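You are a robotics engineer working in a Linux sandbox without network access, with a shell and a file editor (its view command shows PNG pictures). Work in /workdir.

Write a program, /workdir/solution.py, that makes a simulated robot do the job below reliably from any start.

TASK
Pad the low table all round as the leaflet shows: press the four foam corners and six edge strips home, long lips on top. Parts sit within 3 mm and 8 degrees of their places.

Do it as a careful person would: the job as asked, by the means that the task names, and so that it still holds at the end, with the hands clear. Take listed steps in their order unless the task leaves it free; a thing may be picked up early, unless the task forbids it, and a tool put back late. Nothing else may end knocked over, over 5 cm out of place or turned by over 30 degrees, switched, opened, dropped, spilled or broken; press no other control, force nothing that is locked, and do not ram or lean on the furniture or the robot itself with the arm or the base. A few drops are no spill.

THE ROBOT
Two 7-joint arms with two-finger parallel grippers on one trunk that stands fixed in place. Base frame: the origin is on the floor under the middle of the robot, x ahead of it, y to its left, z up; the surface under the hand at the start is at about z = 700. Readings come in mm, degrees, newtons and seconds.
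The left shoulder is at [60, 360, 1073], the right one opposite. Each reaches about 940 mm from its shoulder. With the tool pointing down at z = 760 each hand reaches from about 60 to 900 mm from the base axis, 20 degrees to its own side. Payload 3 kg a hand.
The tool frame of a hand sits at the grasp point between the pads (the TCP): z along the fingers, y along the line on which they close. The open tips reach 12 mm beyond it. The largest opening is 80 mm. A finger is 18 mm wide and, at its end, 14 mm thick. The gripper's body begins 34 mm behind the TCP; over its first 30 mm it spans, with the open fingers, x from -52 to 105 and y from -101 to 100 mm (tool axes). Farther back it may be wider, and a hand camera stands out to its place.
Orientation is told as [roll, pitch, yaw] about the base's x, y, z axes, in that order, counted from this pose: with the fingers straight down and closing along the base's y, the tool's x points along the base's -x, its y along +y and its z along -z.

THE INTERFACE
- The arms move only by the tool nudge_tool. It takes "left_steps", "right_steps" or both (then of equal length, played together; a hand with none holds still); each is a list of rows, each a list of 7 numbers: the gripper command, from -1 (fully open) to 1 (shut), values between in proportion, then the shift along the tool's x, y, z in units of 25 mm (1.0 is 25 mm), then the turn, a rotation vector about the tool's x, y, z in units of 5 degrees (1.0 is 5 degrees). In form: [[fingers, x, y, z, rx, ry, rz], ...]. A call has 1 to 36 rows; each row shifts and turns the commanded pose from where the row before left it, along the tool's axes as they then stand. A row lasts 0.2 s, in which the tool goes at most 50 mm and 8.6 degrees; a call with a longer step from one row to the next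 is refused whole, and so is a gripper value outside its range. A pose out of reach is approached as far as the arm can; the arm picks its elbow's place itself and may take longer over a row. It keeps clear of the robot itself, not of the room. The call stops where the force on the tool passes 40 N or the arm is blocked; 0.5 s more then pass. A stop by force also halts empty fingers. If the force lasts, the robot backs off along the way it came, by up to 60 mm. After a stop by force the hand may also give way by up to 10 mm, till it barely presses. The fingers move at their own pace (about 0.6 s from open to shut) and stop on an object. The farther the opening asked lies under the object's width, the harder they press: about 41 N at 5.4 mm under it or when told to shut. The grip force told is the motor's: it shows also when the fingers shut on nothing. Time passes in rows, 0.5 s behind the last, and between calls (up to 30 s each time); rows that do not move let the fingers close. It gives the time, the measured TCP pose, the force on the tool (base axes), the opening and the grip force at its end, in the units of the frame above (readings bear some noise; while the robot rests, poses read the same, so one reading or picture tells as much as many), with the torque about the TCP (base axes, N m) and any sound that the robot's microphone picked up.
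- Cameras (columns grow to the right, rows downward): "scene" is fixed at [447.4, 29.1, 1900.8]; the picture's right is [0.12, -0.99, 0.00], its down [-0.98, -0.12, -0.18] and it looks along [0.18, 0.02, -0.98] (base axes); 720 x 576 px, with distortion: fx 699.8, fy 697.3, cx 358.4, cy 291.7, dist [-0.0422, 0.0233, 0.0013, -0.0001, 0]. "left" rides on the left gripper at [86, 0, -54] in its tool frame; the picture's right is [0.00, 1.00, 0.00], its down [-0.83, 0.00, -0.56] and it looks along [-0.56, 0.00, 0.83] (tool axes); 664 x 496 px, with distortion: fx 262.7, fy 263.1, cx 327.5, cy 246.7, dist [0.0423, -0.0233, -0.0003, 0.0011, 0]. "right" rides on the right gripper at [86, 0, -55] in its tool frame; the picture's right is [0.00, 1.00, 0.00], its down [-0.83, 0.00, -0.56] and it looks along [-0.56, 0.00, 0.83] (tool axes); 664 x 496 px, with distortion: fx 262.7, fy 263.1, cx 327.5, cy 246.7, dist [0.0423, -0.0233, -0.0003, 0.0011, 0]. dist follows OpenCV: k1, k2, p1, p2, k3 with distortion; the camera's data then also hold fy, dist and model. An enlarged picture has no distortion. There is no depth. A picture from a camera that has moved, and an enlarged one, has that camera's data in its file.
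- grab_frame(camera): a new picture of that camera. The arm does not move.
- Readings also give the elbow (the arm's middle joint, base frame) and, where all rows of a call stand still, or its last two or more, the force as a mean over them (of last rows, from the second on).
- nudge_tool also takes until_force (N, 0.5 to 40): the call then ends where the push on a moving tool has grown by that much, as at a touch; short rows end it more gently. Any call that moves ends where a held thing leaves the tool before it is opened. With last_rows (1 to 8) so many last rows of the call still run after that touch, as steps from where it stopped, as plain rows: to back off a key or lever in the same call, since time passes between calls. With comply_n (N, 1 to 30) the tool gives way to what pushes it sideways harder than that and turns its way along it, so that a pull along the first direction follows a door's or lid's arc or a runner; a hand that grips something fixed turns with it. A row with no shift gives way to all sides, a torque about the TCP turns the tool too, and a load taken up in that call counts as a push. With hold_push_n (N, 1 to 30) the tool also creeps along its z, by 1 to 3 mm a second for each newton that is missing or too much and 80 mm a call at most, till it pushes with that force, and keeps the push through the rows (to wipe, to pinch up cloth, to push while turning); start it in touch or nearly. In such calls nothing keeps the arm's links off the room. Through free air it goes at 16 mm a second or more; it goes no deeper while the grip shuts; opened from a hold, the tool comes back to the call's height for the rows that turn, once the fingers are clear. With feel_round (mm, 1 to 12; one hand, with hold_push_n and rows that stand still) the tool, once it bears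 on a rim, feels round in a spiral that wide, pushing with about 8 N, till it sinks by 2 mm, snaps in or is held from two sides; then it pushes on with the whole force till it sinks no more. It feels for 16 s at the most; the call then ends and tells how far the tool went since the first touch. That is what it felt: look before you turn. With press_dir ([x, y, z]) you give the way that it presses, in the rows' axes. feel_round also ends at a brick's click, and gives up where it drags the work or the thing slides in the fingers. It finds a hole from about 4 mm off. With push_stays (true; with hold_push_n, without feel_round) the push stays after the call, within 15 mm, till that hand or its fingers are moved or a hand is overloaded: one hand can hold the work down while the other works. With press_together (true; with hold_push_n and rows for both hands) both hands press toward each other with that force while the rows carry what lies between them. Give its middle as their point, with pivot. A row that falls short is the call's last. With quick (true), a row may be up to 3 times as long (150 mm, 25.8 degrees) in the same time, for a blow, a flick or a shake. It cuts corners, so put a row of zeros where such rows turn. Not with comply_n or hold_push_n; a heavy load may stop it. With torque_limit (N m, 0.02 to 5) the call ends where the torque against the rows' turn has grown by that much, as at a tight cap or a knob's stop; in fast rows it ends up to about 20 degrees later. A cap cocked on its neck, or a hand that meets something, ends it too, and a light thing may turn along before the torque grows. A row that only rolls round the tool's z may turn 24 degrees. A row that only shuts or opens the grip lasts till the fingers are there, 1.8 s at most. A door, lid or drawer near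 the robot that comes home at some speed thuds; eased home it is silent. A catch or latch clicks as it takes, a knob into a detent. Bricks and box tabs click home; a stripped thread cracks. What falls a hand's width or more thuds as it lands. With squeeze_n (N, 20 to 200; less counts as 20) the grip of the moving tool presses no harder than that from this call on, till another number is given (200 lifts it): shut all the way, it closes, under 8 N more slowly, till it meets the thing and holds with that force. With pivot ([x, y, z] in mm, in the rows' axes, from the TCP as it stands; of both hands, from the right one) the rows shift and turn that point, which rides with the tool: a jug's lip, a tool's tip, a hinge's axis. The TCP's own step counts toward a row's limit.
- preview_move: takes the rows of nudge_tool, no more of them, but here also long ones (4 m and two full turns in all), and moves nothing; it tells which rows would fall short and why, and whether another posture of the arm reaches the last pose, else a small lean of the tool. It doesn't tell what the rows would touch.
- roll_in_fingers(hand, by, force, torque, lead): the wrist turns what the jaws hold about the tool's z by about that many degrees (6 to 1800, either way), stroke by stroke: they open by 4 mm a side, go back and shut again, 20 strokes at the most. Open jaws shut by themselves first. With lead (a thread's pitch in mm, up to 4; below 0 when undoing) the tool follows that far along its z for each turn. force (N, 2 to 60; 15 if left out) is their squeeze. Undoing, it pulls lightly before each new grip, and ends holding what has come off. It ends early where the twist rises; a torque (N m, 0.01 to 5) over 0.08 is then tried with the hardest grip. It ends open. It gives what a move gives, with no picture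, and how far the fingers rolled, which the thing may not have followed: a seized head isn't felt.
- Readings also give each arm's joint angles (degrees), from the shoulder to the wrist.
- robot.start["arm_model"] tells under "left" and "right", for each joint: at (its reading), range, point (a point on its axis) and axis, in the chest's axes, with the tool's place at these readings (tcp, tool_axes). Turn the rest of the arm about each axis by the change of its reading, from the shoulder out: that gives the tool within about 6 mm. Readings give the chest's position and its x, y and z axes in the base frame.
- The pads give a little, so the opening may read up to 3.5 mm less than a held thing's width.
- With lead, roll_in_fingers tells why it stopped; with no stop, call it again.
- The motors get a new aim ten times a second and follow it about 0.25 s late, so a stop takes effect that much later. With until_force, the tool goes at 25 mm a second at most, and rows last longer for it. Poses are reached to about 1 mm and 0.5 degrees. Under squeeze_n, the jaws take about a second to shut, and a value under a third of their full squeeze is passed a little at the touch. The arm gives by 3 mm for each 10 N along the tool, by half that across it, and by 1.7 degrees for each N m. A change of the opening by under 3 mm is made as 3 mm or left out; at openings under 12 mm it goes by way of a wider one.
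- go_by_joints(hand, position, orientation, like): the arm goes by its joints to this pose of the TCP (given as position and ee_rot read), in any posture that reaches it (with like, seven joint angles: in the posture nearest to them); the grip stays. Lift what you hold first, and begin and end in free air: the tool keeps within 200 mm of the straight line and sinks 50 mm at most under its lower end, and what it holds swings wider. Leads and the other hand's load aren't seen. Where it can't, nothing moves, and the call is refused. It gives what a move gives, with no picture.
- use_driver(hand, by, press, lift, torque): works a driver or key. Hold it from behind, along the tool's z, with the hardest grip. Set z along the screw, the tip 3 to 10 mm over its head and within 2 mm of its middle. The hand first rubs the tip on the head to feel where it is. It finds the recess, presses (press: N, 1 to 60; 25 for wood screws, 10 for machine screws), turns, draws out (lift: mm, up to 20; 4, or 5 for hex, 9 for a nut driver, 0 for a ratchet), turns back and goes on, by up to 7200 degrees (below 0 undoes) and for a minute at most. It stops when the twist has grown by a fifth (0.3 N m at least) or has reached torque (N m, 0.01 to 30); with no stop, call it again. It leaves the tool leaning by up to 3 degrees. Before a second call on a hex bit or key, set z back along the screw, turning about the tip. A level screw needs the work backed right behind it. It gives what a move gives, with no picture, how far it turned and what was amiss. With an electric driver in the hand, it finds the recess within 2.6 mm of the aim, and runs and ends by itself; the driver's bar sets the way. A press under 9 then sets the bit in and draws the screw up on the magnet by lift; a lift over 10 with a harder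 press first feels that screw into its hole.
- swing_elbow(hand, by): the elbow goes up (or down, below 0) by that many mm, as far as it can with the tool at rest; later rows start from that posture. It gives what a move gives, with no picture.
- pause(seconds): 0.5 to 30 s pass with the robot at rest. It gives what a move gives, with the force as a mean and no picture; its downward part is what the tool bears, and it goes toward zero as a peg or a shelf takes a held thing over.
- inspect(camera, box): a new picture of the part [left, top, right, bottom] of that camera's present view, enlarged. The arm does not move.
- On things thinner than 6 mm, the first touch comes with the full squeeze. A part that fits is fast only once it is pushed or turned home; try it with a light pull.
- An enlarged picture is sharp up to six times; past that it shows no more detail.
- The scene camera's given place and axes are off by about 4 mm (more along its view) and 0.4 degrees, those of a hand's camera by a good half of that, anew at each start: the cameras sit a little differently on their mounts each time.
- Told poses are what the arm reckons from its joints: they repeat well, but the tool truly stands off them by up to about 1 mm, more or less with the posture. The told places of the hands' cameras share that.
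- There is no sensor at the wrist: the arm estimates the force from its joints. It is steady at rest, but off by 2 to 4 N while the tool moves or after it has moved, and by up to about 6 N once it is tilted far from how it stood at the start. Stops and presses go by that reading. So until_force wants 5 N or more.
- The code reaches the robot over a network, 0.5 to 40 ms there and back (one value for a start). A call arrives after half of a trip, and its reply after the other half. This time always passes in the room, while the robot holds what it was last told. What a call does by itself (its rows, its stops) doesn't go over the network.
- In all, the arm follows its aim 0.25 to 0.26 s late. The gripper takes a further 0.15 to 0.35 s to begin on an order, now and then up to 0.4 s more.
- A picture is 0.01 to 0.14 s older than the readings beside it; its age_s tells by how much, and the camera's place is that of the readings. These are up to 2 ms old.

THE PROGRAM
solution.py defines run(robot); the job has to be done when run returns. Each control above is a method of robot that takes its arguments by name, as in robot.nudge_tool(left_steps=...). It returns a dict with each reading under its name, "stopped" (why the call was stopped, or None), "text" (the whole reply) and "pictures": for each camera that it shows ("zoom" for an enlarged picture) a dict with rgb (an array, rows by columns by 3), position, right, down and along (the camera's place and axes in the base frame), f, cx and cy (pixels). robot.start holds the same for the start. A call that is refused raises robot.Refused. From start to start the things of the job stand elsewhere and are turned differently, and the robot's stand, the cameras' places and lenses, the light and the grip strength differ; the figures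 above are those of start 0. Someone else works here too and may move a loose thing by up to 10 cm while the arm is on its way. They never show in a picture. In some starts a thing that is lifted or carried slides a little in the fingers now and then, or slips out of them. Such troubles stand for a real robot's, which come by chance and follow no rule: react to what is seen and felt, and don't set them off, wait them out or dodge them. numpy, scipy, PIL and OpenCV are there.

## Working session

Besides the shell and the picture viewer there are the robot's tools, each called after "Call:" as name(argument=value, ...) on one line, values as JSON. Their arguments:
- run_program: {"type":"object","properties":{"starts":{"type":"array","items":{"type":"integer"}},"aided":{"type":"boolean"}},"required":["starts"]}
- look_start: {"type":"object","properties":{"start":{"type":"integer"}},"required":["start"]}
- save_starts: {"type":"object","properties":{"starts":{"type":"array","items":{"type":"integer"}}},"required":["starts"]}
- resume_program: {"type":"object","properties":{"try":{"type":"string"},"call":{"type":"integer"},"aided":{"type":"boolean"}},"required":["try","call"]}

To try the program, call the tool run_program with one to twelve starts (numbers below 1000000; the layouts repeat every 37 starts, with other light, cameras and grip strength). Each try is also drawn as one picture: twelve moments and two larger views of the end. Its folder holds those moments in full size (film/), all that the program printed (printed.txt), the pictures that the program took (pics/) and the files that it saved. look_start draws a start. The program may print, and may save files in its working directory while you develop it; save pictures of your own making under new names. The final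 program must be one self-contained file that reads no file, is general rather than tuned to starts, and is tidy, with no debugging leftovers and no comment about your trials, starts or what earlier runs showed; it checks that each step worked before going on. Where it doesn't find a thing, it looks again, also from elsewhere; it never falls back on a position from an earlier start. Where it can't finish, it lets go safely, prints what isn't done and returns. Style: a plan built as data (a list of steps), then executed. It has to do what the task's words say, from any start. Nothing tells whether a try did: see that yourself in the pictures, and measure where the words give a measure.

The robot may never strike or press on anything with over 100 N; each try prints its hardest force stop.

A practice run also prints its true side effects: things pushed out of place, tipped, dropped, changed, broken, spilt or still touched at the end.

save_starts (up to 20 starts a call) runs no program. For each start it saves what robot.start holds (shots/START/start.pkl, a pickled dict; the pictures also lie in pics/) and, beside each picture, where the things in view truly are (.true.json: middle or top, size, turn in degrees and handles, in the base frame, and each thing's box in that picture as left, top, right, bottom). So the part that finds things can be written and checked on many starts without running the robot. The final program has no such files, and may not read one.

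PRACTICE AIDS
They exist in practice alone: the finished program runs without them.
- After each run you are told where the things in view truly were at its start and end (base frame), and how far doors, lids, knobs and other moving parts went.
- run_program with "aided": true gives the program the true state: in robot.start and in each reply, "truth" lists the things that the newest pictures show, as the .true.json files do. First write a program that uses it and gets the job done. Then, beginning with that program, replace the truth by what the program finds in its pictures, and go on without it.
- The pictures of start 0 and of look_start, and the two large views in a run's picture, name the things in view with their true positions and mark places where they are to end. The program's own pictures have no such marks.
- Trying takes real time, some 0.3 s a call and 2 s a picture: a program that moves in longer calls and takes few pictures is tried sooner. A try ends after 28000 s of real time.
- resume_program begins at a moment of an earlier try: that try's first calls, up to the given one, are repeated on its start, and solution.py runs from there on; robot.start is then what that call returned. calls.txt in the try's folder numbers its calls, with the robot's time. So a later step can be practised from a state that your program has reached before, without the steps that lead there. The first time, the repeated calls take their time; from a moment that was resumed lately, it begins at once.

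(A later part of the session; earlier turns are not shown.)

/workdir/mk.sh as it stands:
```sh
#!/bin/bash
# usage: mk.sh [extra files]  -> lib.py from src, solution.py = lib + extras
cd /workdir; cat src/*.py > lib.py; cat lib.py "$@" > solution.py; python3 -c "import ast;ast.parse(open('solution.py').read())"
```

Call:
run_program(starts=[409,412,415,418,421,424,427,430,433,436,439,442], aided=false)

```text
start 409: the program ran to its end; ended at 1990 s after 1366 calls; force stops 1, the hardest at 40 N; side effects: none; picture: runs/057_start409/film.png
truly, at the start (base frame, mm): low table middle [678.0, 41.0, 788.0], turned 91.0 degrees; foam corner piece middle [568.0, 305.0, 732.0], turned 41.0 degrees; foam corner piece middle [567.0, -256.0, 732.0], turned 44.0 degrees; foam corner piece middle [567.0, -354.0, 732.0], turned 47.0 degrees; foam corner piece middle [566.0, 399.0, 732.0], turned 50.0 degrees; foam edge strip middle [661.0, 365.0, 732.0], turned -88.0 degrees; foam edge strip middle [661.0, -305.0, 732.0], turned -93.0 degrees; foam edge strip middle [733.0, 365.0, 732.0], turned -91.0 degrees; foam edge strip middle [733.0, -305.0, 732.0], turned -88.0 degrees; foam edge strip middle [805.0, 365.0, 732.0], turned -93.0 degrees; foam edge strip middle [805.0, -305.0, 732.0], turned -91.0 degrees; sponge middle [522.0, -485.0, 716.0]; spare corner guard middle [559.0, -589.0, 719.0], turned -134.0 degrees
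truly, at the end (base frame, mm): low table middle [685.0, 38.0, 788.0], turned 91.0 degrees; foam corner piece middle [792.0, 220.0, 855.0], turned 136.0 degrees; foam corner piece middle [797.0, -141.0, 855.0], turned 46.0 degrees; foam corner piece middle [578.0, -144.0, 855.0], turned -44.0 degrees; foam corner piece middle [572.0, 216.0, 855.0], turned -134.0 degrees; foam edge strip middle [566.0, -34.0, 855.0], turned -89.0 degrees; foam edge strip middle [682.0, 228.0, 855.0], turned -179.0 degrees; foam edge strip middle [803.0, 110.0, 855.0], turned 91.0 degrees; foam edge strip middle [687.0, -152.0, 855.0], turned 1.0 degrees; foam edge strip middle [564.0, 107.0, 855.0], turned -89.0 degrees; foam edge strip middle [805.0, -31.0, 855.0], turned 91.0 degrees; sponge middle [522.0, -485.0, 716.0]; spare corner guard middle [559.0, -589.0, 719.0], turned -134.0 degrees; guard tray middle [605.0, -645.0, 717.0], turned -90.0 degrees; spray bottle middle [790.0, -695.0, 835.0], turned 80.0 degrees; spare corner guard middle [652.0, -703.0, 719.0], turned 44.0 degrees
truly, parts that move: spray bottle trigger turns from 0 (shut) to 20 (open) degrees: -0 at the start, -0 to -0 on the way, -0 at the end
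press on one strip of the first long side: the strip has not snapped on
press on one strip of the first long side: the strip is not in the fingers
press on one strip of the first long side: the strip has not snapped on
the strip of one short side: the table has moved
the strip of one short side: the strip is not in the fingers
press on the strip of one short side: the strip has come off the edge
press on the other strip of the second long side: stopped in row 36 (left hand): the held thing left the tool; the commanded pose is now the measured one

start 412: the program ran to its end; ended at 1032 s after 764 calls; force stops 0; side effects: none; picture: runs/057_start412/film.png
truly, at the start (base frame, mm): low table middle [660.0, 80.0, 788.0], turned -90.0 degrees; foam corner piece middle [568.0, 355.0, 732.0], turned 41.0 degrees; foam corner piece middle [567.0, -206.0, 732.0], turned 44.0 degrees; foam corner piece middle [567.0, -304.0, 732.0], turned 47.0 degrees; foam corner piece middle [566.0, 449.0, 732.0], turned 50.0 degrees; foam edge strip middle [661.0, 415.0, 732.0], turned -88.0 degrees; foam edge strip middle [661.0, -255.0, 732.0], turned -93.0 degrees; foam edge strip middle [733.0, 415.0, 732.0], turned -91.0 degrees; foam edge strip middle [733.0, -255.0, 732.0], turned -88.0 degrees; foam edge strip middle [805.0, 415.0, 732.0], turned -93.0 degrees; foam edge strip middle [805.0, -255.0, 732.0], turned -91.0 degrees; sponge middle [522.0, -435.0, 716.0]
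truly, at the end (base frame, mm): low table middle [665.0, 76.0, 788.0], turned -90.0 degrees; foam corner piece middle [773.0, 257.0, 855.0], turned 135.0 degrees; foam corner piece middle [556.0, -105.0, 855.0], turned -45.0 degrees; foam corner piece middle [775.0, -104.0, 855.0], turned 45.0 degrees; foam corner piece middle [554.0, 256.0, 855.0], turned -135.0 degrees; foam edge strip middle [784.0, 6.0, 855.0], turned 90.0 degrees; foam edge strip middle [666.0, -114.0, 855.0], turned 0.0 degrees; foam edge strip middle [664.0, 266.0, 855.0], turned -180.0 degrees; foam edge strip middle [545.0, 146.0, 855.0], turned -90.0 degrees; foam edge strip middle [784.0, 147.0, 855.0], turned 90.0 degrees; foam edge strip middle [546.0, 5.0, 855.0], turned -90.0 degrees; spray bottle trigger middle [783.0, -681.0, 925.0], turned to -0.0 degrees (shut 0.0, open 20.0); spare corner guard middle [559.0, -539.0, 719.0], turned -134.0 degrees; sponge middle [522.0, -435.0, 716.0]; guard tray middle [605.0, -595.0, 717.0], turned -90.0 degrees; spray bottle middle [790.0, -645.0, 835.0], turned 80.0 degrees
truly, parts that move: spray bottle trigger turns from 0 (shut) to 20 (open) degrees: -0 at the start, -0 to -0 on the way, -0 at the end
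press on one strip of the first long side: the strip is not where it was

start 415: the program ran to its end; ended at 1088 s after 831 calls; force stops 0; side effects: none; picture: runs/057_start415/film.png
truly, at the start (base frame, mm): low table middle [607.0, -32.0, 787.0], turned 94.0 degrees; foam corner piece middle [618.0, 255.0, 732.0], turned 41.0 degrees; foam corner piece middle [617.0, -306.0, 732.0], turned 44.0 degrees; foam corner piece middle [617.0, -404.0, 732.0], turned 47.0 degrees; foam corner piece middle [616.0, 349.0, 732.0], turned 50.0 degrees; foam edge strip middle [711.0, 315.0, 732.0], turned -88.0 degrees; foam edge strip middle [711.0, -355.0, 732.0], turned -93.0 degrees; foam edge strip middle [783.0, 315.0, 732.0], turned -91.0 degrees; foam edge strip middle [783.0, -355.0, 732.0], turned -88.0 degrees; foam edge strip middle [855.0, 315.0, 732.0], turned -93.0 degrees; foam edge strip middle [855.0, -355.0, 732.0], turned -91.0 degrees
truly, at the end (base frame, mm): low table middle [610.0, -30.0, 788.0], turned 94.0 degrees; foam corner piece middle [487.0, 141.0, 855.0], turned -131.0 degrees; foam corner piece middle [734.0, -201.0, 855.0], turned 49.0 degrees; foam corner piece middle [515.0, -218.0, 855.0], turned -41.0 degrees; foam corner piece middle [706.0, 158.0, 855.0], turned 139.0 degrees; foam edge strip middle [595.0, 159.0, 855.0], turned -176.0 degrees; foam edge strip middle [625.0, -219.0, 855.0], turned 4.0 degrees; foam edge strip middle [497.0, -110.0, 855.0], turned -86.0 degrees; foam edge strip middle [735.0, -91.0, 855.0], turned 94.0 degrees; foam edge strip middle [486.0, 31.0, 855.0], turned -86.0 degrees; foam edge strip middle [724.0, 50.0, 855.0], turned 94.0 degrees; sponge middle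 [572.0, -535.0, 716.0]; spare corner guard middle [609.0, -639.0, 719.0], turned -134.0 degrees; guard tray middle [655.0, -695.0, 717.0], turned -90.0 degrees
truly, parts that move: spray bottle trigger turns from 0 (shut) to 20 (open) degrees: -0 at the start, -0 to -0 on the way, -0 at the end
one strip of the first long side: the table has moved
one strip of the first long side: the table has moved
one strip of the first long side: the table has moved
press on one strip of the first long side: the strip does not go onto the edge
press on the other corner of the second long side: the corner is not where it was
put the table back: the table is not where it was

start 418: the program ran to its end; ended at 1092 s after 867 calls; force stops 0; side effects: none; picture: runs/057_start418/film.png
truly, at the start (base frame, mm): low table middle [557.0, 68.0, 780.0], turned -173.0 degrees; foam corner piece middle [568.0, 305.0, 732.0], turned 41.0 degrees; foam corner piece middle [567.0, -256.0, 732.0], turned 44.0 degrees; foam corner piece middle [567.0, -354.0, 732.0], turned 47.0 degrees; foam corner piece middle [566.0, 399.0, 732.0], turned 50.0 degrees; foam edge strip middle [661.0, 365.0, 732.0], turned -88.0 degrees; foam edge strip middle [661.0, -305.0, 732.0], turned -93.0 degrees; foam edge strip middle [733.0, 365.0, 732.0], turned -91.0 degrees; foam edge strip middle [733.0, -305.0, 732.0], turned -88.0 degrees; foam edge strip middle [805.0, 365.0, 732.0], turned -93.0 degrees; foam edge strip middle [805.0, -305.0, 732.0], turned -91.0 degrees; sponge middle [522.0, -485.0, 716.0]
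truly, at the end (base frame, mm): low table middle [559.0, 67.0, 780.0], turned -160.0 degrees; foam corner piece middle [349.0, 109.0, 837.0], turned -115.0 degrees; foam corner piece middle [762.0, 23.0, 857.0], turned 65.0 degrees; foam corner piece middle [423.0, -98.0, 837.0], turned -25.0 degrees; foam corner piece middle [688.0, 230.0, 857.0], turned 155.0 degrees; foam edge strip middle [734.0, 130.0, 858.0], turned 110.0 degrees; foam edge strip middle [662.0, -23.0, 851.0], turned 20.0 degrees; foam edge strip middle [377.0, 2.0, 837.0], turned -70.0 degrees; foam edge strip middle [529.0, -70.0, 843.0], turned 20.0 degrees; foam edge strip middle [582.0, 202.0, 851.0], turned -160.0 degrees; foam edge strip middle [449.0, 155.0, 843.0], turned -160.0 degrees; sponge middle [522.0, -485.0, 716.0]; spare corner guard middle [559.0, -589.0, 719.0], turned -134.0 degrees; guard tray middle [605.0, -645.0, 717.0], turned -90.0 degrees; spray bottle middle [790.0, -695.0, 835.0], turned 80.0 degrees; spare corner guard middle [652.0, -703.0, 719.0], turned 44.0 degrees
truly, parts that move: spray bottle trigger turns from 0 (shut) to 20 (open) degrees: -0 at the start, -0 to -0 on the way, -0 at the end
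press on the strip of the other short side: stopped in row 3 (right hand): the held thing left the tool; the commanded pose is now the measured one

start 421: the program ran to its end; ended at 1200 s after 884 calls; force stops 0; side effects: none; picture: runs/057_start421/film.png
truly, at the start (base frame, mm): low table middle [710.0, -20.0, 788.0], turned -90.0 degrees; foam corner piece middle [618.0, 255.0, 732.0], turned 41.0 degrees; foam corner piece middle [617.0, -306.0, 732.0], turned 44.0 degrees; foam corner piece middle [617.0, -404.0, 732.0], turned 47.0 degrees; foam corner piece middle [616.0, 349.0, 732.0], turned 50.0 degrees; foam edge strip middle [711.0, 315.0, 732.0], turned -88.0 degrees; foam edge strip middle [711.0, -355.0, 732.0], turned -93.0 degrees; foam edge strip middle [783.0, 315.0, 732.0], turned -91.0 degrees; foam edge strip middle [783.0, -355.0, 732.0], turned -88.0 degrees; foam edge strip middle [855.0, 315.0, 732.0], turned -93.0 degrees; foam edge strip middle [855.0, -355.0, 732.0], turned -91.0 degrees
truly, at the end (base frame, mm): low table middle [710.0, -17.0, 788.0], turned -90.0 degrees; foam corner piece middle [819.0, 163.0, 855.0], turned 135.0 degrees; foam corner piece middle [601.0, -198.0, 855.0], turned -45.0 degrees; foam corner piece middle [820.0, -197.0, 855.0], turned 45.0 degrees; foam corner piece middle [600.0, 162.0, 855.0], turned -135.0 degrees; foam edge strip middle [709.0, 172.0, 855.0], turned -180.0 degrees; foam edge strip middle [710.0, -207.0, 855.0], turned 0.0 degrees; foam edge strip middle [590.0, 53.0, 855.0], turned -90.0 degrees; foam edge strip middle [829.0, 53.0, 855.0], turned 90.0 degrees; foam edge strip middle [591.0, -88.0, 855.0], turned -90.0 degrees; foam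 edge strip middle [829.0, -88.0, 855.0], turned 90.0 degrees; sponge middle [572.0, -535.0, 716.0]; spare corner guard middle [609.0, -639.0, 719.0], turned -134.0 degrees; guard tray middle [655.0, -695.0, 717.0], turned -90.0 degrees
truly, parts that move: spray bottle trigger turns from 0 (shut) to 20 (open) degrees: -0 at the start, -0 to -0 on the way, -0 at the end
press on the other corner of the first long side: the corner is not where it was

start 424: the program ran to its end; ended at 1137 s after 852 calls; force stops 0; side effects: none; picture: runs/057_start424/film.png
truly, at the start (base frame, mm): low table middle [637.0, 66.0, 780.0], turned -171.0 degrees; foam corner piece middle [668.0, 405.0, 732.0], turned 41.0 degrees; foam corner piece middle [667.0, -156.0, 732.0], turned 44.0 degrees; foam corner piece middle [667.0, -254.0, 732.0], turned 47.0 degrees; foam corner piece middle [666.0, 499.0, 732.0], turned 50.0 degrees; foam edge strip middle [761.0, 465.0, 732.0], turned -88.0 degrees; foam edge strip middle [761.0, -205.0, 732.0], turned -93.0 degrees; foam edge strip middle [833.0, 465.0, 732.0], turned -91.0 degrees; foam edge strip middle [833.0, -205.0, 732.0], turned -88.0 degrees; foam edge strip middle [905.0, 464.0, 732.0], turned -93.0 degrees; foam edge strip middle [905.0, -205.0, 732.0], turned -91.0 degrees; sponge middle [622.0, -385.0, 716.0]; spare corner guard middle [659.0, -489.0, 719.0], turned -134.0 degrees
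truly, at the end (base frame, mm): low table middle [636.0, 67.0, 780.0], turned -171.0 degrees; foam corner piece middle [437.0, 147.0, 837.0], turned -126.0 degrees; foam corner piece middle [471.0, -69.0, 837.0], turned -36.0 degrees; foam corner piece middle [826.0, -15.0, 857.0], turned 54.0 degrees; foam corner piece middle [793.0, 202.0, 857.0], turned 144.0 degrees; foam edge strip middle [819.0, 95.0, 858.0], turned 99.0 degrees; foam edge strip middle [720.0, -41.0, 851.0], turned 9.0 degrees; foam edge strip middle [444.0, 38.0, 837.0], turned -81.0 degrees; foam edge strip middle [580.0, -62.0, 843.0], turned 9.0 degrees; foam edge strip middle [683.0, 195.0, 851.0], turned -171.0 degrees; foam edge strip middle [544.0, 174.0, 843.0], turned -171.0 degrees; spare corner guard middle [659.0, -489.0, 719.0], turned -134.0 degrees; spray bottle trigger middle [884.0, -631.0, 925.0], turned to -0.0 degrees (shut 0.0, open 20.0); sponge middle [622.0, -385.0, 716.0]; guard tray middle [705.0, -545.0, 717.0], turned -90.0 degrees; spare corner guard middle [752.0, -603.0, 719.0], turned 44.0 degrees
truly, parts that move: spray bottle trigger turns from 0 (shut) to 20 (open) degrees: -0 at the start, -0 to -0 on the way, -0 at the end

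start 427: the program ran to its end; ended at 1764 s after 1124 calls; force stops 0; side effects: none; picture: runs/057_start427/film.png
truly, at the start (base frame, mm): low table middle [688.0, 24.0, 788.0], turned 98.0 degrees; foam corner piece middle [668.0, 305.0, 732.0], turned 41.0 degrees; foam corner piece middle [667.0, -256.0, 732.0], turned 44.0 degrees; foam corner piece middle [667.0, -354.0, 732.0], turned 47.0 degrees; foam corner piece middle [666.0, 399.0, 732.0], turned 50.0 degrees; foam edge strip middle [761.0, 365.0, 732.0], turned -88.0 degrees; foam edge strip middle [761.0, -305.0, 732.0], turned -93.0 degrees; foam edge strip middle [833.0, 365.0, 732.0], turned -91.0 degrees; foam edge strip middle [833.0, -305.0, 732.0], turned -88.0 degrees; foam edge strip middle [905.0, 364.0, 732.0], turned -93.0 degrees; foam edge strip middle [905.0, -305.0, 732.0], turned -91.0 degrees
truly, at the end (base frame, mm): low table middle [538.0, 200.0, 779.0], turned 109.0 degrees; foam corner piece middle [575.0, 405.0, 855.0], turned 154.0 degrees; foam corner piece middle [695.0, 65.0, 857.0], turned 64.0 degrees; foam corner piece middle [488.0, -8.0, 838.0], turned -26.0 degrees; foam corner piece middle [369.0, 332.0, 836.0], turned -116.0 degrees; foam edge strip middle [611.0, 32.0, 726.0], turned 1.0 degrees; foam edge strip middle [396.0, 226.0, 835.0], turned -71.0 degrees; foam edge strip middle [595.0, 19.0, 847.0], turned 19.0 degrees; foam edge strip middle [215.0, -45.0, 57.0], turned 86.0 degrees; foam edge strip middle [469.0, 378.0, 845.0], turned -161.0 degrees; foam edge strip middle [443.0, 93.0, 836.0], turned -71.0 degrees; sponge middle [622.0, -485.0, 716.0]; spare corner guard middle [659.0, -589.0, 719.0], turned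 -134.0 degrees; guard tray middle [705.0, -645.0, 717.0], turned -90.0 degrees
truly, parts that move: spray bottle trigger turns from 0 (shut) to 20 (open) degrees: -0 at the start, -0 to -0 on the way, -0 at the end
one strip of the first long side: the strip is not in the fingers
press on one strip of the first long side: the strip has come off the edge
one strip of the first long side: the strip is not in the fingers
press on one strip of the first long side: the strip has come off the edge
press on one strip of the second long side: the strip is not in the fingers
press on one strip of the second long side: the strip is not in the fingers
press on one strip of the second long side: the strip is not in the fingers
press on one strip of the second long side: no strip can be brought there
press on one strip of the second long side: no strip can be brought there
press on one strip of the second long side: no strip can be brought there
press on one strip of the second long side: no strip can be brought there
press on one strip of the second long side: no strip can be brought there
press on one strip of the second long side: no strip can be brought there
press on one strip of the second long side: no strip can be brought there
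press on one strip of the second long side: no strip can be brought there
press on one strip of the second long side: no strip can be brought there
Not done: press on one strip of the second long side; press on the other strip of the second long side; put the table back; look the padding over; take the hands away

start 430: the program ran to its end; ended at 2131 s after 1464 calls; force stops 0; side effects: none; picture: runs/057_start430/film.png
truly, at the start (base frame, mm): low table middle [660.0, 30.0, 788.0], turned -90.0 degrees; foam corner piece middle [568.0, 305.0, 732.0], turned 41.0 degrees; foam corner piece middle [567.0, -256.0, 732.0], turned 44.0 degrees; foam corner piece middle [567.0, -354.0, 732.0], turned 47.0 degrees; foam corner piece middle [566.0, 399.0, 732.0], turned 50.0 degrees; foam edge strip middle [661.0, 365.0, 732.0], turned -88.0 degrees; foam edge strip middle [661.0, -305.0, 732.0], turned -93.0 degrees; foam edge strip middle [733.0, 365.0, 732.0], turned -91.0 degrees; foam edge strip middle [733.0, -305.0, 732.0], turned -88.0 degrees; foam edge strip middle [805.0, 365.0, 732.0], turned -93.0 degrees; foam edge strip middle [805.0, -305.0, 732.0], turned -91.0 degrees; sponge middle [522.0, -485.0, 716.0]; spare corner guard middle [559.0, -589.0, 719.0], turned -134.0 degrees
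truly, at the end (base frame, mm): low table middle [529.0, 29.0, 781.0], turned -89.0 degrees; foam corner piece middle [628.0, 210.0, 861.0], turned 136.0 degrees; foam corner piece middle [415.0, -153.0, 835.0], turned -44.0 degrees; foam corner piece middle [633.0, -150.0, 858.0], turned 46.0 degrees; foam corner piece middle [410.0, 207.0, 837.0], turned -134.0 degrees; foam edge strip middle [402.0, 97.0, 835.0], turned -89.0 degrees; foam edge strip middle [641.0, -41.0, 860.0], turned 91.0 degrees; foam edge strip middle [639.0, 100.0, 861.0], turned 91.0 degrees; foam edge strip middle [524.0, -162.0, 846.0], turned 1.0 degrees; foam edge strip middle [519.0, 218.0, 849.0], turned -179.0 degrees; foam edge strip middle [399.0, 90.0, 717.0], turned -79.0 degrees; spray bottle trigger middle [784.0, -731.0, 925.0], turned to -0.0 degrees (shut 0.0, open 20.0); sponge middle [522.0, -485.0, 716.0]; spare corner guard middle [559.0, -589.0, 719.0], turned -134.0 degrees; guard tray middle [605.0, -645.0, 717.0], turned -90.0 degrees; spray bottle middle [790.0, -695.0, 835.0], turned 80.0 degrees
truly, parts that move: spray bottle trigger turns from 0 (shut) to 20 (open) degrees: -0 at the start, -0 to -0 on the way, -0 at the end
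press on one corner of the first long side: stopped in row 15 (left hand): the held thing left the tool; the commanded pose is now the measured one
the other corner of the first long side: the corner is not in the fingers
press on the other corner of the first long side: the corner has come off the edge
press on one strip of the first long side: the strip is not where it was
one strip of the first long side: the table has moved
one strip of the first long side: the table has moved
one strip of the first long side: the table has moved
press on one strip of the first long side: the strip does not go onto the edge
one strip of the first long side: the table has moved
one strip of the first long side: the table has moved
one strip of the first long side: the table has moved
press on one strip of the first long side: the strip has slid in the fingers
one strip of the first long side: the table has moved
one strip of the first long side: the table has moved
one strip of the first long side: the table has moved
press on one strip of the first long side: the strip does not go onto the edge
press on the other corner of the second long side: the corner is not in the fingers
one strip of the second long side: the strip is not in the fingers
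press on one strip of the second long side: the strip has come off the edge
press on the other strip of the second long side: no strip can be brought there
press on the other strip of the second long side: no strip can be brought there
press on the other strip of the second long side: no strip can be brought there
press on the other strip of the second long side: no strip can be brought there
press on the other strip of the second long side: no strip can be brought there
press on the other strip of the second long side: no strip can be brought there
press on the other strip of the second long side: no strip can be brought there
press on the other strip of the second long side: no strip can be brought there
press on the other strip of the second long side: no strip can be brought there
press on the other strip of the second long side: no strip can be brought there
press on the other strip of the second long side: no strip can be brought there
press on the other strip of the second long side: no strip can be brought there
Not done: press on the other strip of the second long side; put the table back; look the padding over; take the hands away

start 433: the program ran to its end; ended at 1021 s after 789 calls; force stops 0; side effects: none; picture: runs/057_start433/film.png
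truly, at the start (base frame, mm): low table middle [532.0, 159.0, 780.0], turned -179.0 degrees; foam corner piece middle [568.0, 355.0, 732.0], turned 41.0 degrees; foam corner piece middle [567.0, -206.0, 732.0], turned 44.0 degrees; foam corner piece middle [567.0, -304.0, 732.0], turned 47.0 degrees; foam corner piece middle [566.0, 449.0, 732.0], turned 50.0 degrees; foam edge strip middle [661.0, 415.0, 732.0], turned -88.0 degrees; foam edge strip middle [661.0, -255.0, 732.0], turned -93.0 degrees; foam edge strip middle [733.0, 415.0, 732.0], turned -91.0 degrees; foam edge strip middle [733.0, -255.0, 732.0], turned -88.0 degrees; foam edge strip middle [805.0, 415.0, 732.0], turned -93.0 degrees; foam edge strip middle [805.0, -255.0, 732.0], turned -91.0 degrees
truly, at the end (base frame, mm): low table middle [535.0, 157.0, 780.0], turned -179.0 degrees; foam corner piece middle [708.0, 271.0, 857.0], turned 136.0 degrees; foam corner piece middle [713.0, 51.0, 857.0], turned 46.0 degrees; foam corner piece middle [354.0, 43.0, 837.0], turned -44.0 degrees; foam corner piece middle [349.0, 262.0, 837.0], turned -134.0 degrees; foam edge strip middle [721.0, 161.0, 858.0], turned 91.0 degrees; foam edge strip middle [604.0, 39.0, 851.0], turned 1.0 degrees; foam edge strip middle [599.0, 278.0, 851.0], turned -179.0 degrees; foam edge strip middle [463.0, 36.0, 843.0], turned 1.0 degrees; foam edge strip middle [458.0, 274.0, 843.0], turned -179.0 degrees; foam edge strip middle [341.0, 152.0, 837.0], turned -89.0 degrees; spray bottle trigger middle [783.0, -681.0, 925.0], turned to -0.0 degrees (shut 0.0, open 20.0); spare corner guard middle [559.0, -539.0, 719.0], turned -134.0 degrees; sponge middle [522.0, -435.0, 716.0]; guard tray middle [605.0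, -595.0, 717.0], turned -90.0 degrees; spray bottle middle [790.0, -645.0, 835.0], turned 80.0 degrees
truly, parts that move: spray bottle trigger turns from 0 (shut) to 20 (open) degrees: -0 at the start, -0 to -0 on the way, -0 at the end
the other corner of the first long side: the table has moved
press on the other strip of the first long side: the strip is not where it was

start 436: the program ran to its end; ended at 1263 s after 928 calls; force stops 0; side effects: none; picture: runs/057_start436/film.png
truly, at the start (base frame, mm): low table middle [608.0, 128.0, 788.0], turned -92.0 degrees; foam corner piece middle [568.0, 405.0, 732.0], turned 41.0 degrees; foam corner piece middle [567.0, -156.0, 732.0], turned 44.0 degrees; foam corner piece middle [567.0, -254.0, 732.0], turned 47.0 degrees; foam corner piece middle [566.0, 499.0, 732.0], turned 50.0 degrees; foam edge strip middle [661.0, 465.0, 732.0], turned -88.0 degrees; foam edge strip middle [661.0, -205.0, 732.0], turned -93.0 degrees; foam edge strip middle [733.0, 465.0, 732.0], turned -91.0 degrees; foam edge strip middle [733.0, -205.0, 732.0], turned -88.0 degrees; foam edge strip middle [805.0, 465.0, 732.0], turned -93.0 degrees; foam edge strip middle [805.0, -205.0, 732.0], turned -91.0 degrees; sponge middle [522.0, -385.0, 716.0]; spare corner guard middle [559.0, -489.0, 719.0], turned -134.0 degrees; spray bottle trigger middle [784.0, -631.0, 925.0], turned to -0.0 degrees (shut 0.0, open 20.0)
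truly, at the end (base frame, mm): low table middle [609.0, 127.0, 788.0], turned -92.0 degrees; foam corner piece middle [724.0, 304.0, 855.0], turned 133.0 degrees; foam corner piece middle [495.0, -50.0, 855.0], turned -47.0 degrees; foam corner piece middle [714.0, -56.0, 855.0], turned 43.0 degrees; foam corner piece middle [505.0, 310.0, 855.0], turned -137.0 degrees; foam edge strip middle [615.0, 317.0, 855.0], turned 178.0 degrees; foam edge strip middle [604.0, -63.0, 855.0], turned -2.0 degrees; foam edge strip middle [731.0, 194.0, 855.0], turned 88.0 degrees; foam edge strip middle [492.0, 201.0, 855.0], turned -92.0 degrees; foam edge strip middle [727.0, 53.0, 855.0], turned 88.0 degrees; foam edge strip middle [488.0, 60.0, 855.0], turned -92.0 degrees; spray bottle trigger middle [784.0, -631.0, 925.0], turned to -0.0 degrees (shut 0.0, open 20.0); spare corner guard middle [559.0, -489.0, 719.0], turned -134.0 degrees; guard tray middle [605.0, -545.0, 717.0], turned -90.0 degrees; spray bottle middle [790.0, -595.0, 835.0], turned 80.0 degrees; sponge middle [522.0, -385.0, 716.0]
truly, parts that move: spray bottle trigger turns from 0 (shut) to 20 (open) degrees: -0 at the start, -0 to -0 on the way, -0 at the end
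press on one corner of the second long side: the corner has slid in the fingers
press on the other corner of the second long side: the table is not where it was
press on one strip of the second long side: stopped in row 5 (right hand): the held thing left the tool; the commanded pose is now the measured one

start 439: the program ran to its end; ended at 1023 s after 647 calls; force stops 0; side effects: none; picture: runs/057_start439/film.png
truly, at the start (base frame, mm): low table middle [692.0, 174.0, 788.0], turned -11.0 degrees; foam corner piece middle [618.0, 455.0, 732.0], turned 41.0 degrees; foam corner piece middle [617.0, -106.0, 732.0], turned 44.0 degrees; foam corner piece middle [617.0, -204.0, 732.0], turned 47.0 degrees; foam corner piece middle [616.0, 549.0, 732.0], turned 50.0 degrees; foam edge strip middle [711.0, 515.0, 732.0], turned -88.0 degrees; foam edge strip middle [711.0, -155.0, 732.0], turned -93.0 degrees; foam edge strip middle [783.0, 515.0, 732.0], turned -91.0 degrees; foam edge strip middle [783.0, -155.0, 732.0], turned -88.0 degrees; foam edge strip middle [855.0, 515.0, 732.0], turned -93.0 degrees; foam edge strip middle [855.0, -155.0, 732.0], turned -91.0 degrees; sponge middle [572.0, -335.0, 716.0]; spare corner guard middle [609.0, -439.0, 719.0], turned -134.0 degrees
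truly, at the end (base frame, mm): low table middle [539.0, 139.0, 780.0], turned 16.0 degrees; foam corner piece middle [391.0, -16.0, 837.0], turned -30.0 degrees; foam corner piece middle [545.0, 185.0, 871.0], turned 34.0 degrees; foam corner piece middle [738.0, 81.0, 857.0], turned 61.0 degrees; foam corner piece middle [679.0, 292.0, 857.0], turned 150.0 degrees; foam edge strip middle [711.0, 515.0, 732.0], turned -88.0 degrees; foam edge strip middle [635.0, 42.0, 851.0], turned 16.0 degrees; foam edge strip middle [783.0, 515.0, 732.0], turned -91.0 degrees; foam edge strip middle [499.0, 4.0, 843.0], turned 16.0 degrees; foam edge strip middle [855.0, 515.0, 732.0], turned -93.0 degrees; foam edge strip middle [855.0, -155.0, 732.0], turned -91.0 degrees; spray bottle trigger middle [834.0, -581.0, 925.0], turned to -0.0 degrees (shut 0.0, open 20.0); spare corner guard middle [609.0, -439.0, 719.0], turned -134.0 degrees; guard tray middle [655.0, -495.0, 717.0], turned -90.0 degrees; spare corner guard middle [702.0, -553.0, 719.0], turned 44.0 degrees; sponge middle [572.0, -335.0, 716.0]
truly, parts that move: spray bottle trigger turns from 0 (shut) to 20 (open) degrees: -0 at the start, -0 to -0 on the way, -0 at the end
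one corner of the first long side: the corner is not in the fingers
press on one corner of the first long side: the corner has come off the edge
press on one corner of the second long side: the corner is not in the fingers
press on the other corner of the second long side: the corner is not seen in the fingers
press on the other corner of the second long side: the corner is not seen in the fingers
press on the other corner of the second long side: the corner is not seen in the fingers
press on the other corner of the second long side: the corner is not seen in the fingers
press on the other corner of the second long side: the corner is not seen in the fingers
press on the other corner of the second long side: the corner is not seen in the fingers
press on the other corner of the second long side: the corner is not seen in the fingers
press on the other corner of the second long side: the corner is not seen in the fingers
press on the other corner of the second long side: the corner is not seen in the fingers
press on the other corner of the second long side: the corner is not seen in the fingers
press on the other corner of the second long side: the corner is not seen in the fingers
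press on the other corner of the second long side: the corner is not seen in the fingers
while giving up: the corner is not seen in the fingers
Not done: press on the other corner of the second long side; press on the strip of one short side; press on the strip of the other short side; press on one strip of the second long side; press on the other strip of the second long side; put the table back; look the padding over; take the hands away

start 442: the program ran to its end; ended at 980 s after 740 calls; force stops 0; side effects: none; picture: runs/057_start442/film.png
truly, at the start (base frame, mm): low table middle [710.0, 80.0, 788.0], turned -90.0 degrees; foam corner piece middle [618.0, 355.0, 732.0], turned 41.0 degrees; foam corner piece middle [617.0, -206.0, 732.0], turned 44.0 degrees; foam corner piece middle [617.0, -304.0, 732.0], turned 47.0 degrees; foam corner piece middle [616.0, 449.0, 732.0], turned 50.0 degrees; foam edge strip middle [711.0, 415.0, 732.0], turned -88.0 degrees; foam edge strip middle [711.0, -255.0, 732.0], turned -93.0 degrees; foam edge strip middle [783.0, 415.0, 732.0], turned -91.0 degrees; foam edge strip middle [783.0, -255.0, 732.0], turned -88.0 degrees; foam edge strip middle [855.0, 415.0, 732.0], turned -93.0 degrees; foam edge strip middle [855.0, -255.0, 732.0], turned -91.0 degrees
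truly, at the end (base frame, mm): low table middle [715.0, 76.0, 788.0], turned -90.0 degrees; foam corner piece middle [824.0, 257.0, 855.0], turned 135.0 degrees; foam corner piece middle [607.0, -104.0, 855.0], turned -45.0 degrees; foam corner piece middle [826.0, -103.0, 855.0], turned 45.0 degrees; foam corner piece middle [605.0, 256.0, 855.0], turned -135.0 degrees; foam edge strip middle [596.0, 5.0, 855.0], turned -90.0 degrees; foam edge strip middle [717.0, -114.0, 855.0], turned 0.0 degrees; foam edge strip middle [714.0, 266.0, 855.0], turned -180.0 degrees; foam edge strip middle [835.0, 7.0, 855.0], turned 90.0 degrees; foam edge strip middle [834.0, 148.0, 855.0], turned 90.0 degrees; foam edge strip middle [596.0, 146.0, 855.0], turned -90.0 degrees; spray bottle trigger middle [833.0, -681.0, 925.0], turned to -0.0 degrees (shut 0.0, open 20.0); spare corner guard middle [609.0, -539.0, 719.0], turned -134.0 degrees; sponge middle [572.0, -435.0, 716.0]; guard tray middle [655.0, -595.0, 717.0], turned -90.0 degrees; spare corner guard middle [702.0, -653.0, 719.0], turned 44.0 degrees
truly, parts that move: spray bottle trigger turns from 0 (shut) to 20 (open) degrees: -0 at the start, -0 to -0 on the way, -0 at the end
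```

View /workdir/runs/057_start427/film.png

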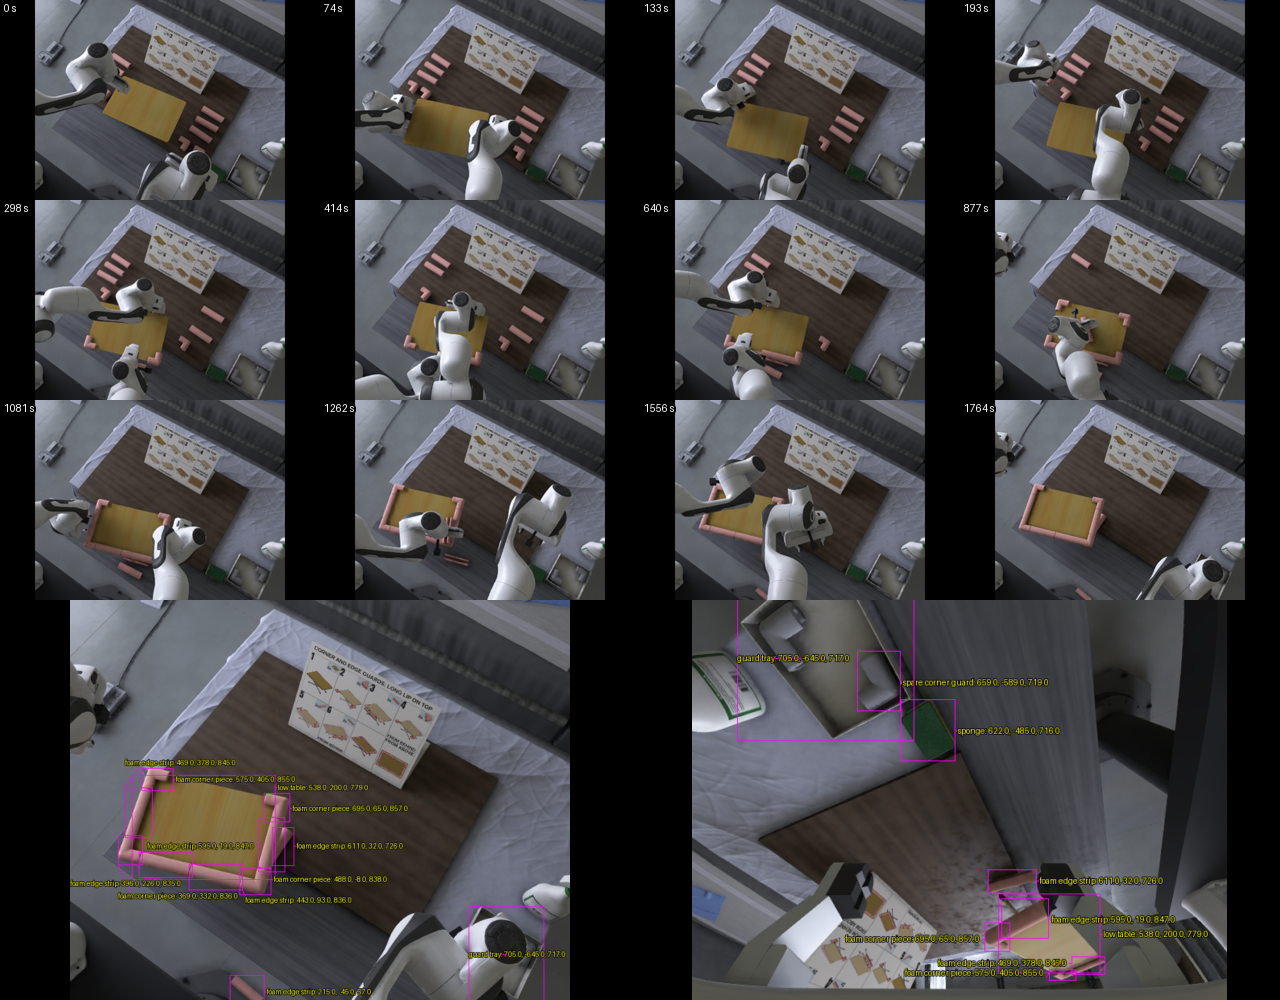

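View /workdir/runs/057_start430/film.png

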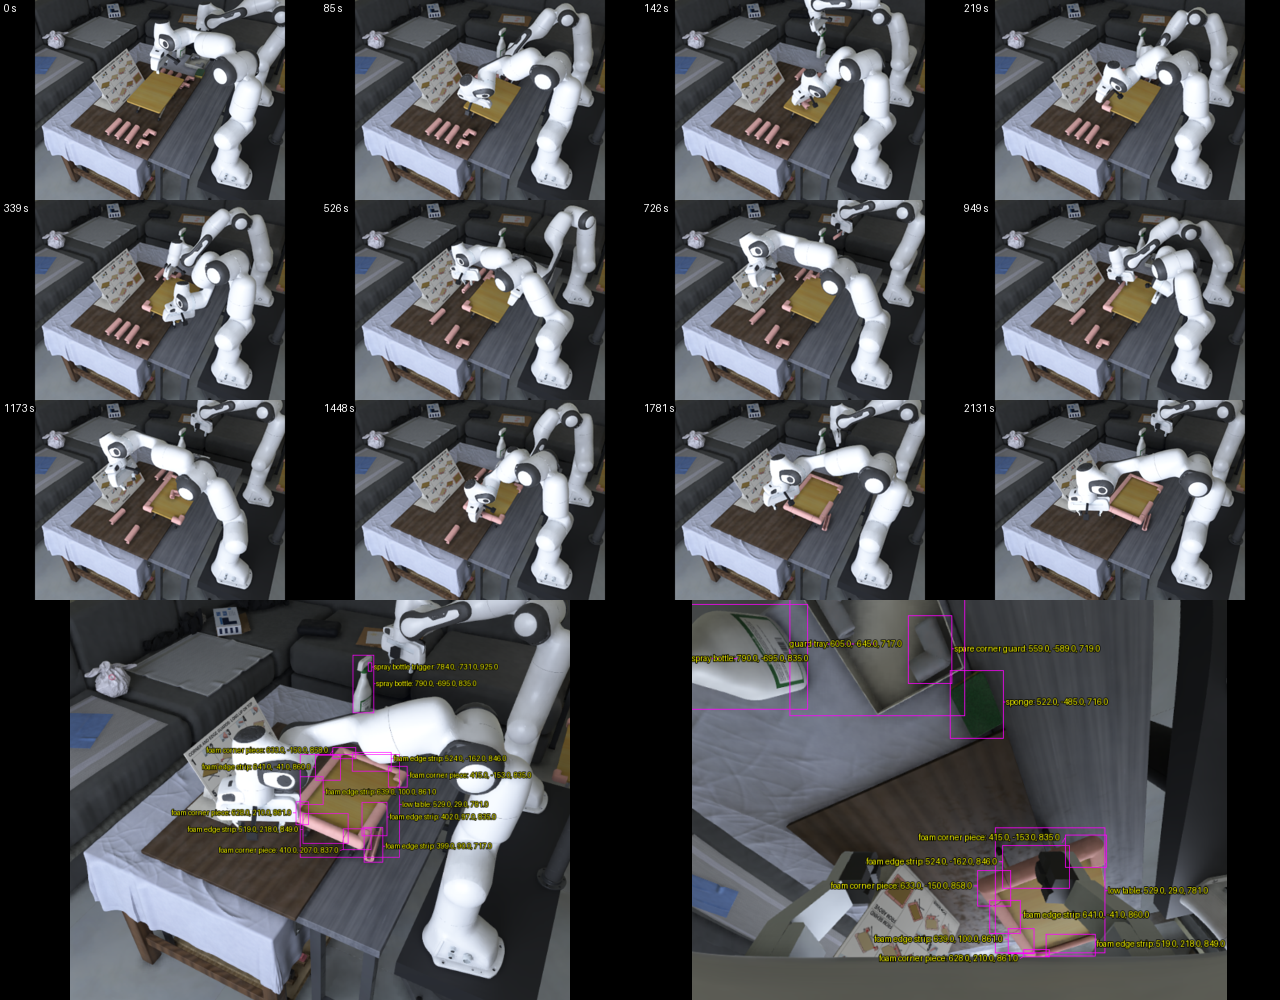

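```bash
cd /workdir; sed -n 308,420p src/j_job.py
```

```text
        raise Trouble(f"no {seat.kind} can be brought there")

    def pick(self, hand, guard, grip, view):
        if gap(hand.pose, guard.pose @ grip.pose)[1] > 45:
            self.travel(hand, raised(guard.pose @ grip.pose, 135))
        self.move(hand, raised(guard.pose @ grip.pose, 135), raised(guard.pose @ grip.pose, 35))
        if not self.room.refit(guard, [view, self.room.look(hand)], (8, 8, 8, 1.5, 1.5, 6)):
            self.room.guards.remove(guard)
            raise Trouble(f"the {guard.kind} is not where it was")
        in_hand = self.close_on(hand, guard, grip, raised(guard.pose @ grip.pose, 22))
        guard.carrier, guard.pose, guard.grip, guard.missed = hand, in_hand, grip, []
        self.move(hand, raised(hand.pose, 20), step=5)
        self.move(hand, raised(hand.pose, 70))
        self.feel_grip(guard)

    def close_on(self, hand, guard, grip, near):
        """Sets the fingers round the guard, as deep as they get without pressing on anything, and shuts them."""
        goal = guard.place @ grip.pose
        hand.go(near, step=5, until_force=10)
        free = hand.force
        if hand.go(goal, step=5, until_force=10):
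            hand.settle(goal, until_force=10)
        if np.linalg.norm(hand.force - free) > 6:
            hand.give_way(free)
            hand.go(hand.pose @ shift(z=-1.5))
        short = (inverse(hand.pose) @ goal)[:3, 3]
        if np.hypot(*short[:2]) > 2 + short[2] / 2 or short[2] > (4 if grip in GRIPS[guard.kind] else 14):
            hand.go(near, step=5)
            guard.missed.append(grip)
            raise Trouble(f"the fingers do not get round the {guard.kind}")
        hand.squeeze_to(grip.squeezed)
        return shift(z=short[2]) @ inverse(grip.pose)

    def hand_over(self, guard, meeting, grip):
        """Gives a guard to the other hand, which takes it by the long lip."""
        giver, taker = guard.carrier, self.body.other(guard.carrier)
        taker.asked = grip.opening
        self.park(taker)
        self.travel(giver, meeting @ inverse(guard.pose))
        self.check_grip(guard, self.room.look(giver))
        self.travel(taker, guard.place @ grip.pose @ shift(z=-STAND_OFF))
        views = [self.room.look(taker)]
        self.move(taker, guard.place @ grip.pose @ shift(z=-50), step=12)
        if not self.room.refit(guard, views + [self.room.look(taker)], (3, 3, 3, 4, 4, 4), (20, 10, 5, 3, 2)):
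            raise Trouble(f"the {guard.kind} is not seen in the fingers")
        in_hand = self.close_on(taker, guard, grip, guard.place @ grip.pose @ shift(z=-35))
        giver.release(guard.grip)
        guard.carrier, guard.pose, guard.grip = taker, in_hand, grip
        taker.squeeze_to(taker.asked)
        self.move(giver, giver.pose @ shift(z=-STAND_OFF), step=10)
        self.park(giver)
        self.check_grip(guard, self.room.look(taker))

    def feel_grip(self, guard):
        if guard.carrier.lost_hold():
            raise Trouble(f"the {guard.kind} is not in the fingers")

    def check_grip(self, guard, view):
        self.feel_grip(guard)
        self.room.refit(guard, [view], (3, 3, 3, 6, 6, 6), (20, 10, 5, 3, 2))

    def let_go(self, guard, carrier, pose, wider=0):
        hand = guard.carrier
        hand.release(guard.grip, wider)
        guard.carrier, guard.pose = carrier, pose
        clear = hand.pose @ shift(z=-20)
        self.move(hand, clear, raised(clear, HOVER - 20), step=10)

    def set_down(self, guard):
        """Stands the guard on the table's top, so that it can be taken from there to the next seat."""
        others = [thing for thing in self.room.things if thing is not guard]
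        spots = spots_on(self.table, guard.kind, others)
        if np.isinf(rate_spots(guard.carrier, spots, inverse(guard.pose), others)).all():
            cost, *handover = plan_handover(guard.carrier, guard.grip, guard.kind, self.table, others)
            if np.isfinite(cost):
                self.hand_over(guard, *handover)
        hand, tool = guard.carrier, inverse(guard.pose)
        for goals in (spots, slanted(spots, guard.kind, tool, guard.grip.opening)):
            cost = rate_spots(hand, goals, tool, others)
            if np.isfinite(cost).any():
                break
        else:
            raise Trouble(f"there is no room to set the {guard.kind} down")
        usable = np.flatnonzero(np.isfinite(cost))
        seat = next(seat for seat in self.open_seats if seat.kind == guard.kind)
        cost[usable] += rate_onward(self.hands, spots[usable], seat, self.table, self.room.fixtures, others)
        best = np.argmin(cost + [(gap(guard.place, goal)[1] / 150) ** 2 for goal in goals])
        self.travel(hand, raised(goals[best] @ tool, 45))
        self.check_grip(guard, self.room.look(hand))
        goal = goals[best] @ inverse(guard.pose)
        self.move(hand, raised(goal, 12), step=10)
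        hand.go(raised(goal, -14), step=2, until_force=6)
        hand.go(raised(hand.pose, 1.5))
        self.let_go(guard, None, spots[best], wider=12)

    # ---- pressing it on

    def aim(self, guard, seat, out, up, aside=0.0):
        return seat.at(self.table, out, up) @ shift(y=aside) @ inverse(guard.pose)

    def best_block(self, hand, blocks, other_postures):
        things = [thing for thing in self.room.things if thing.carrier not in self.hands]
        cost = rate_blocks(hand, blocks, other_postures, self.table, things, 12).max(axis=0)
        if not np.isfinite(cost.min()):
            raise Trouble(f"there is no room for the {hand.name} hand at the table's edge")
        return blocks[cost.argmin()]

    def take_places(self, worker, poses, seat):
        """Brings the working hand to the last of its poses, and the other hand over the opposite edge."""
        backer = self.body.other(worker)
        block = self.best_block(backer, seat.blocks, worker.arm.reach(poses)[0])
        backer.asked = block.opening
        places = [(backer, block.at(self.table, 8, HOVER)), (worker, poses[-1])]
```

```bash
cd /workdir && ./mk.sh hook.py && cat br.sh
```

```text
#!/bin/bash
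# brief log of a run: br.sh dir
grep -v " fit \| park \|rest_on_top\| both \|TROUBLE in [^p]\|heard: snap" $1/log.txt | sed 's/  */ /g;s/the commanded pose.*\(\[[^]]*\] \[[^]]*\] \[[^]]*\]\)$/\1/;s/the force on the tool changed by as much as was asked/touch/;s/ of the / /' | cut -c1-${W:-230}
```

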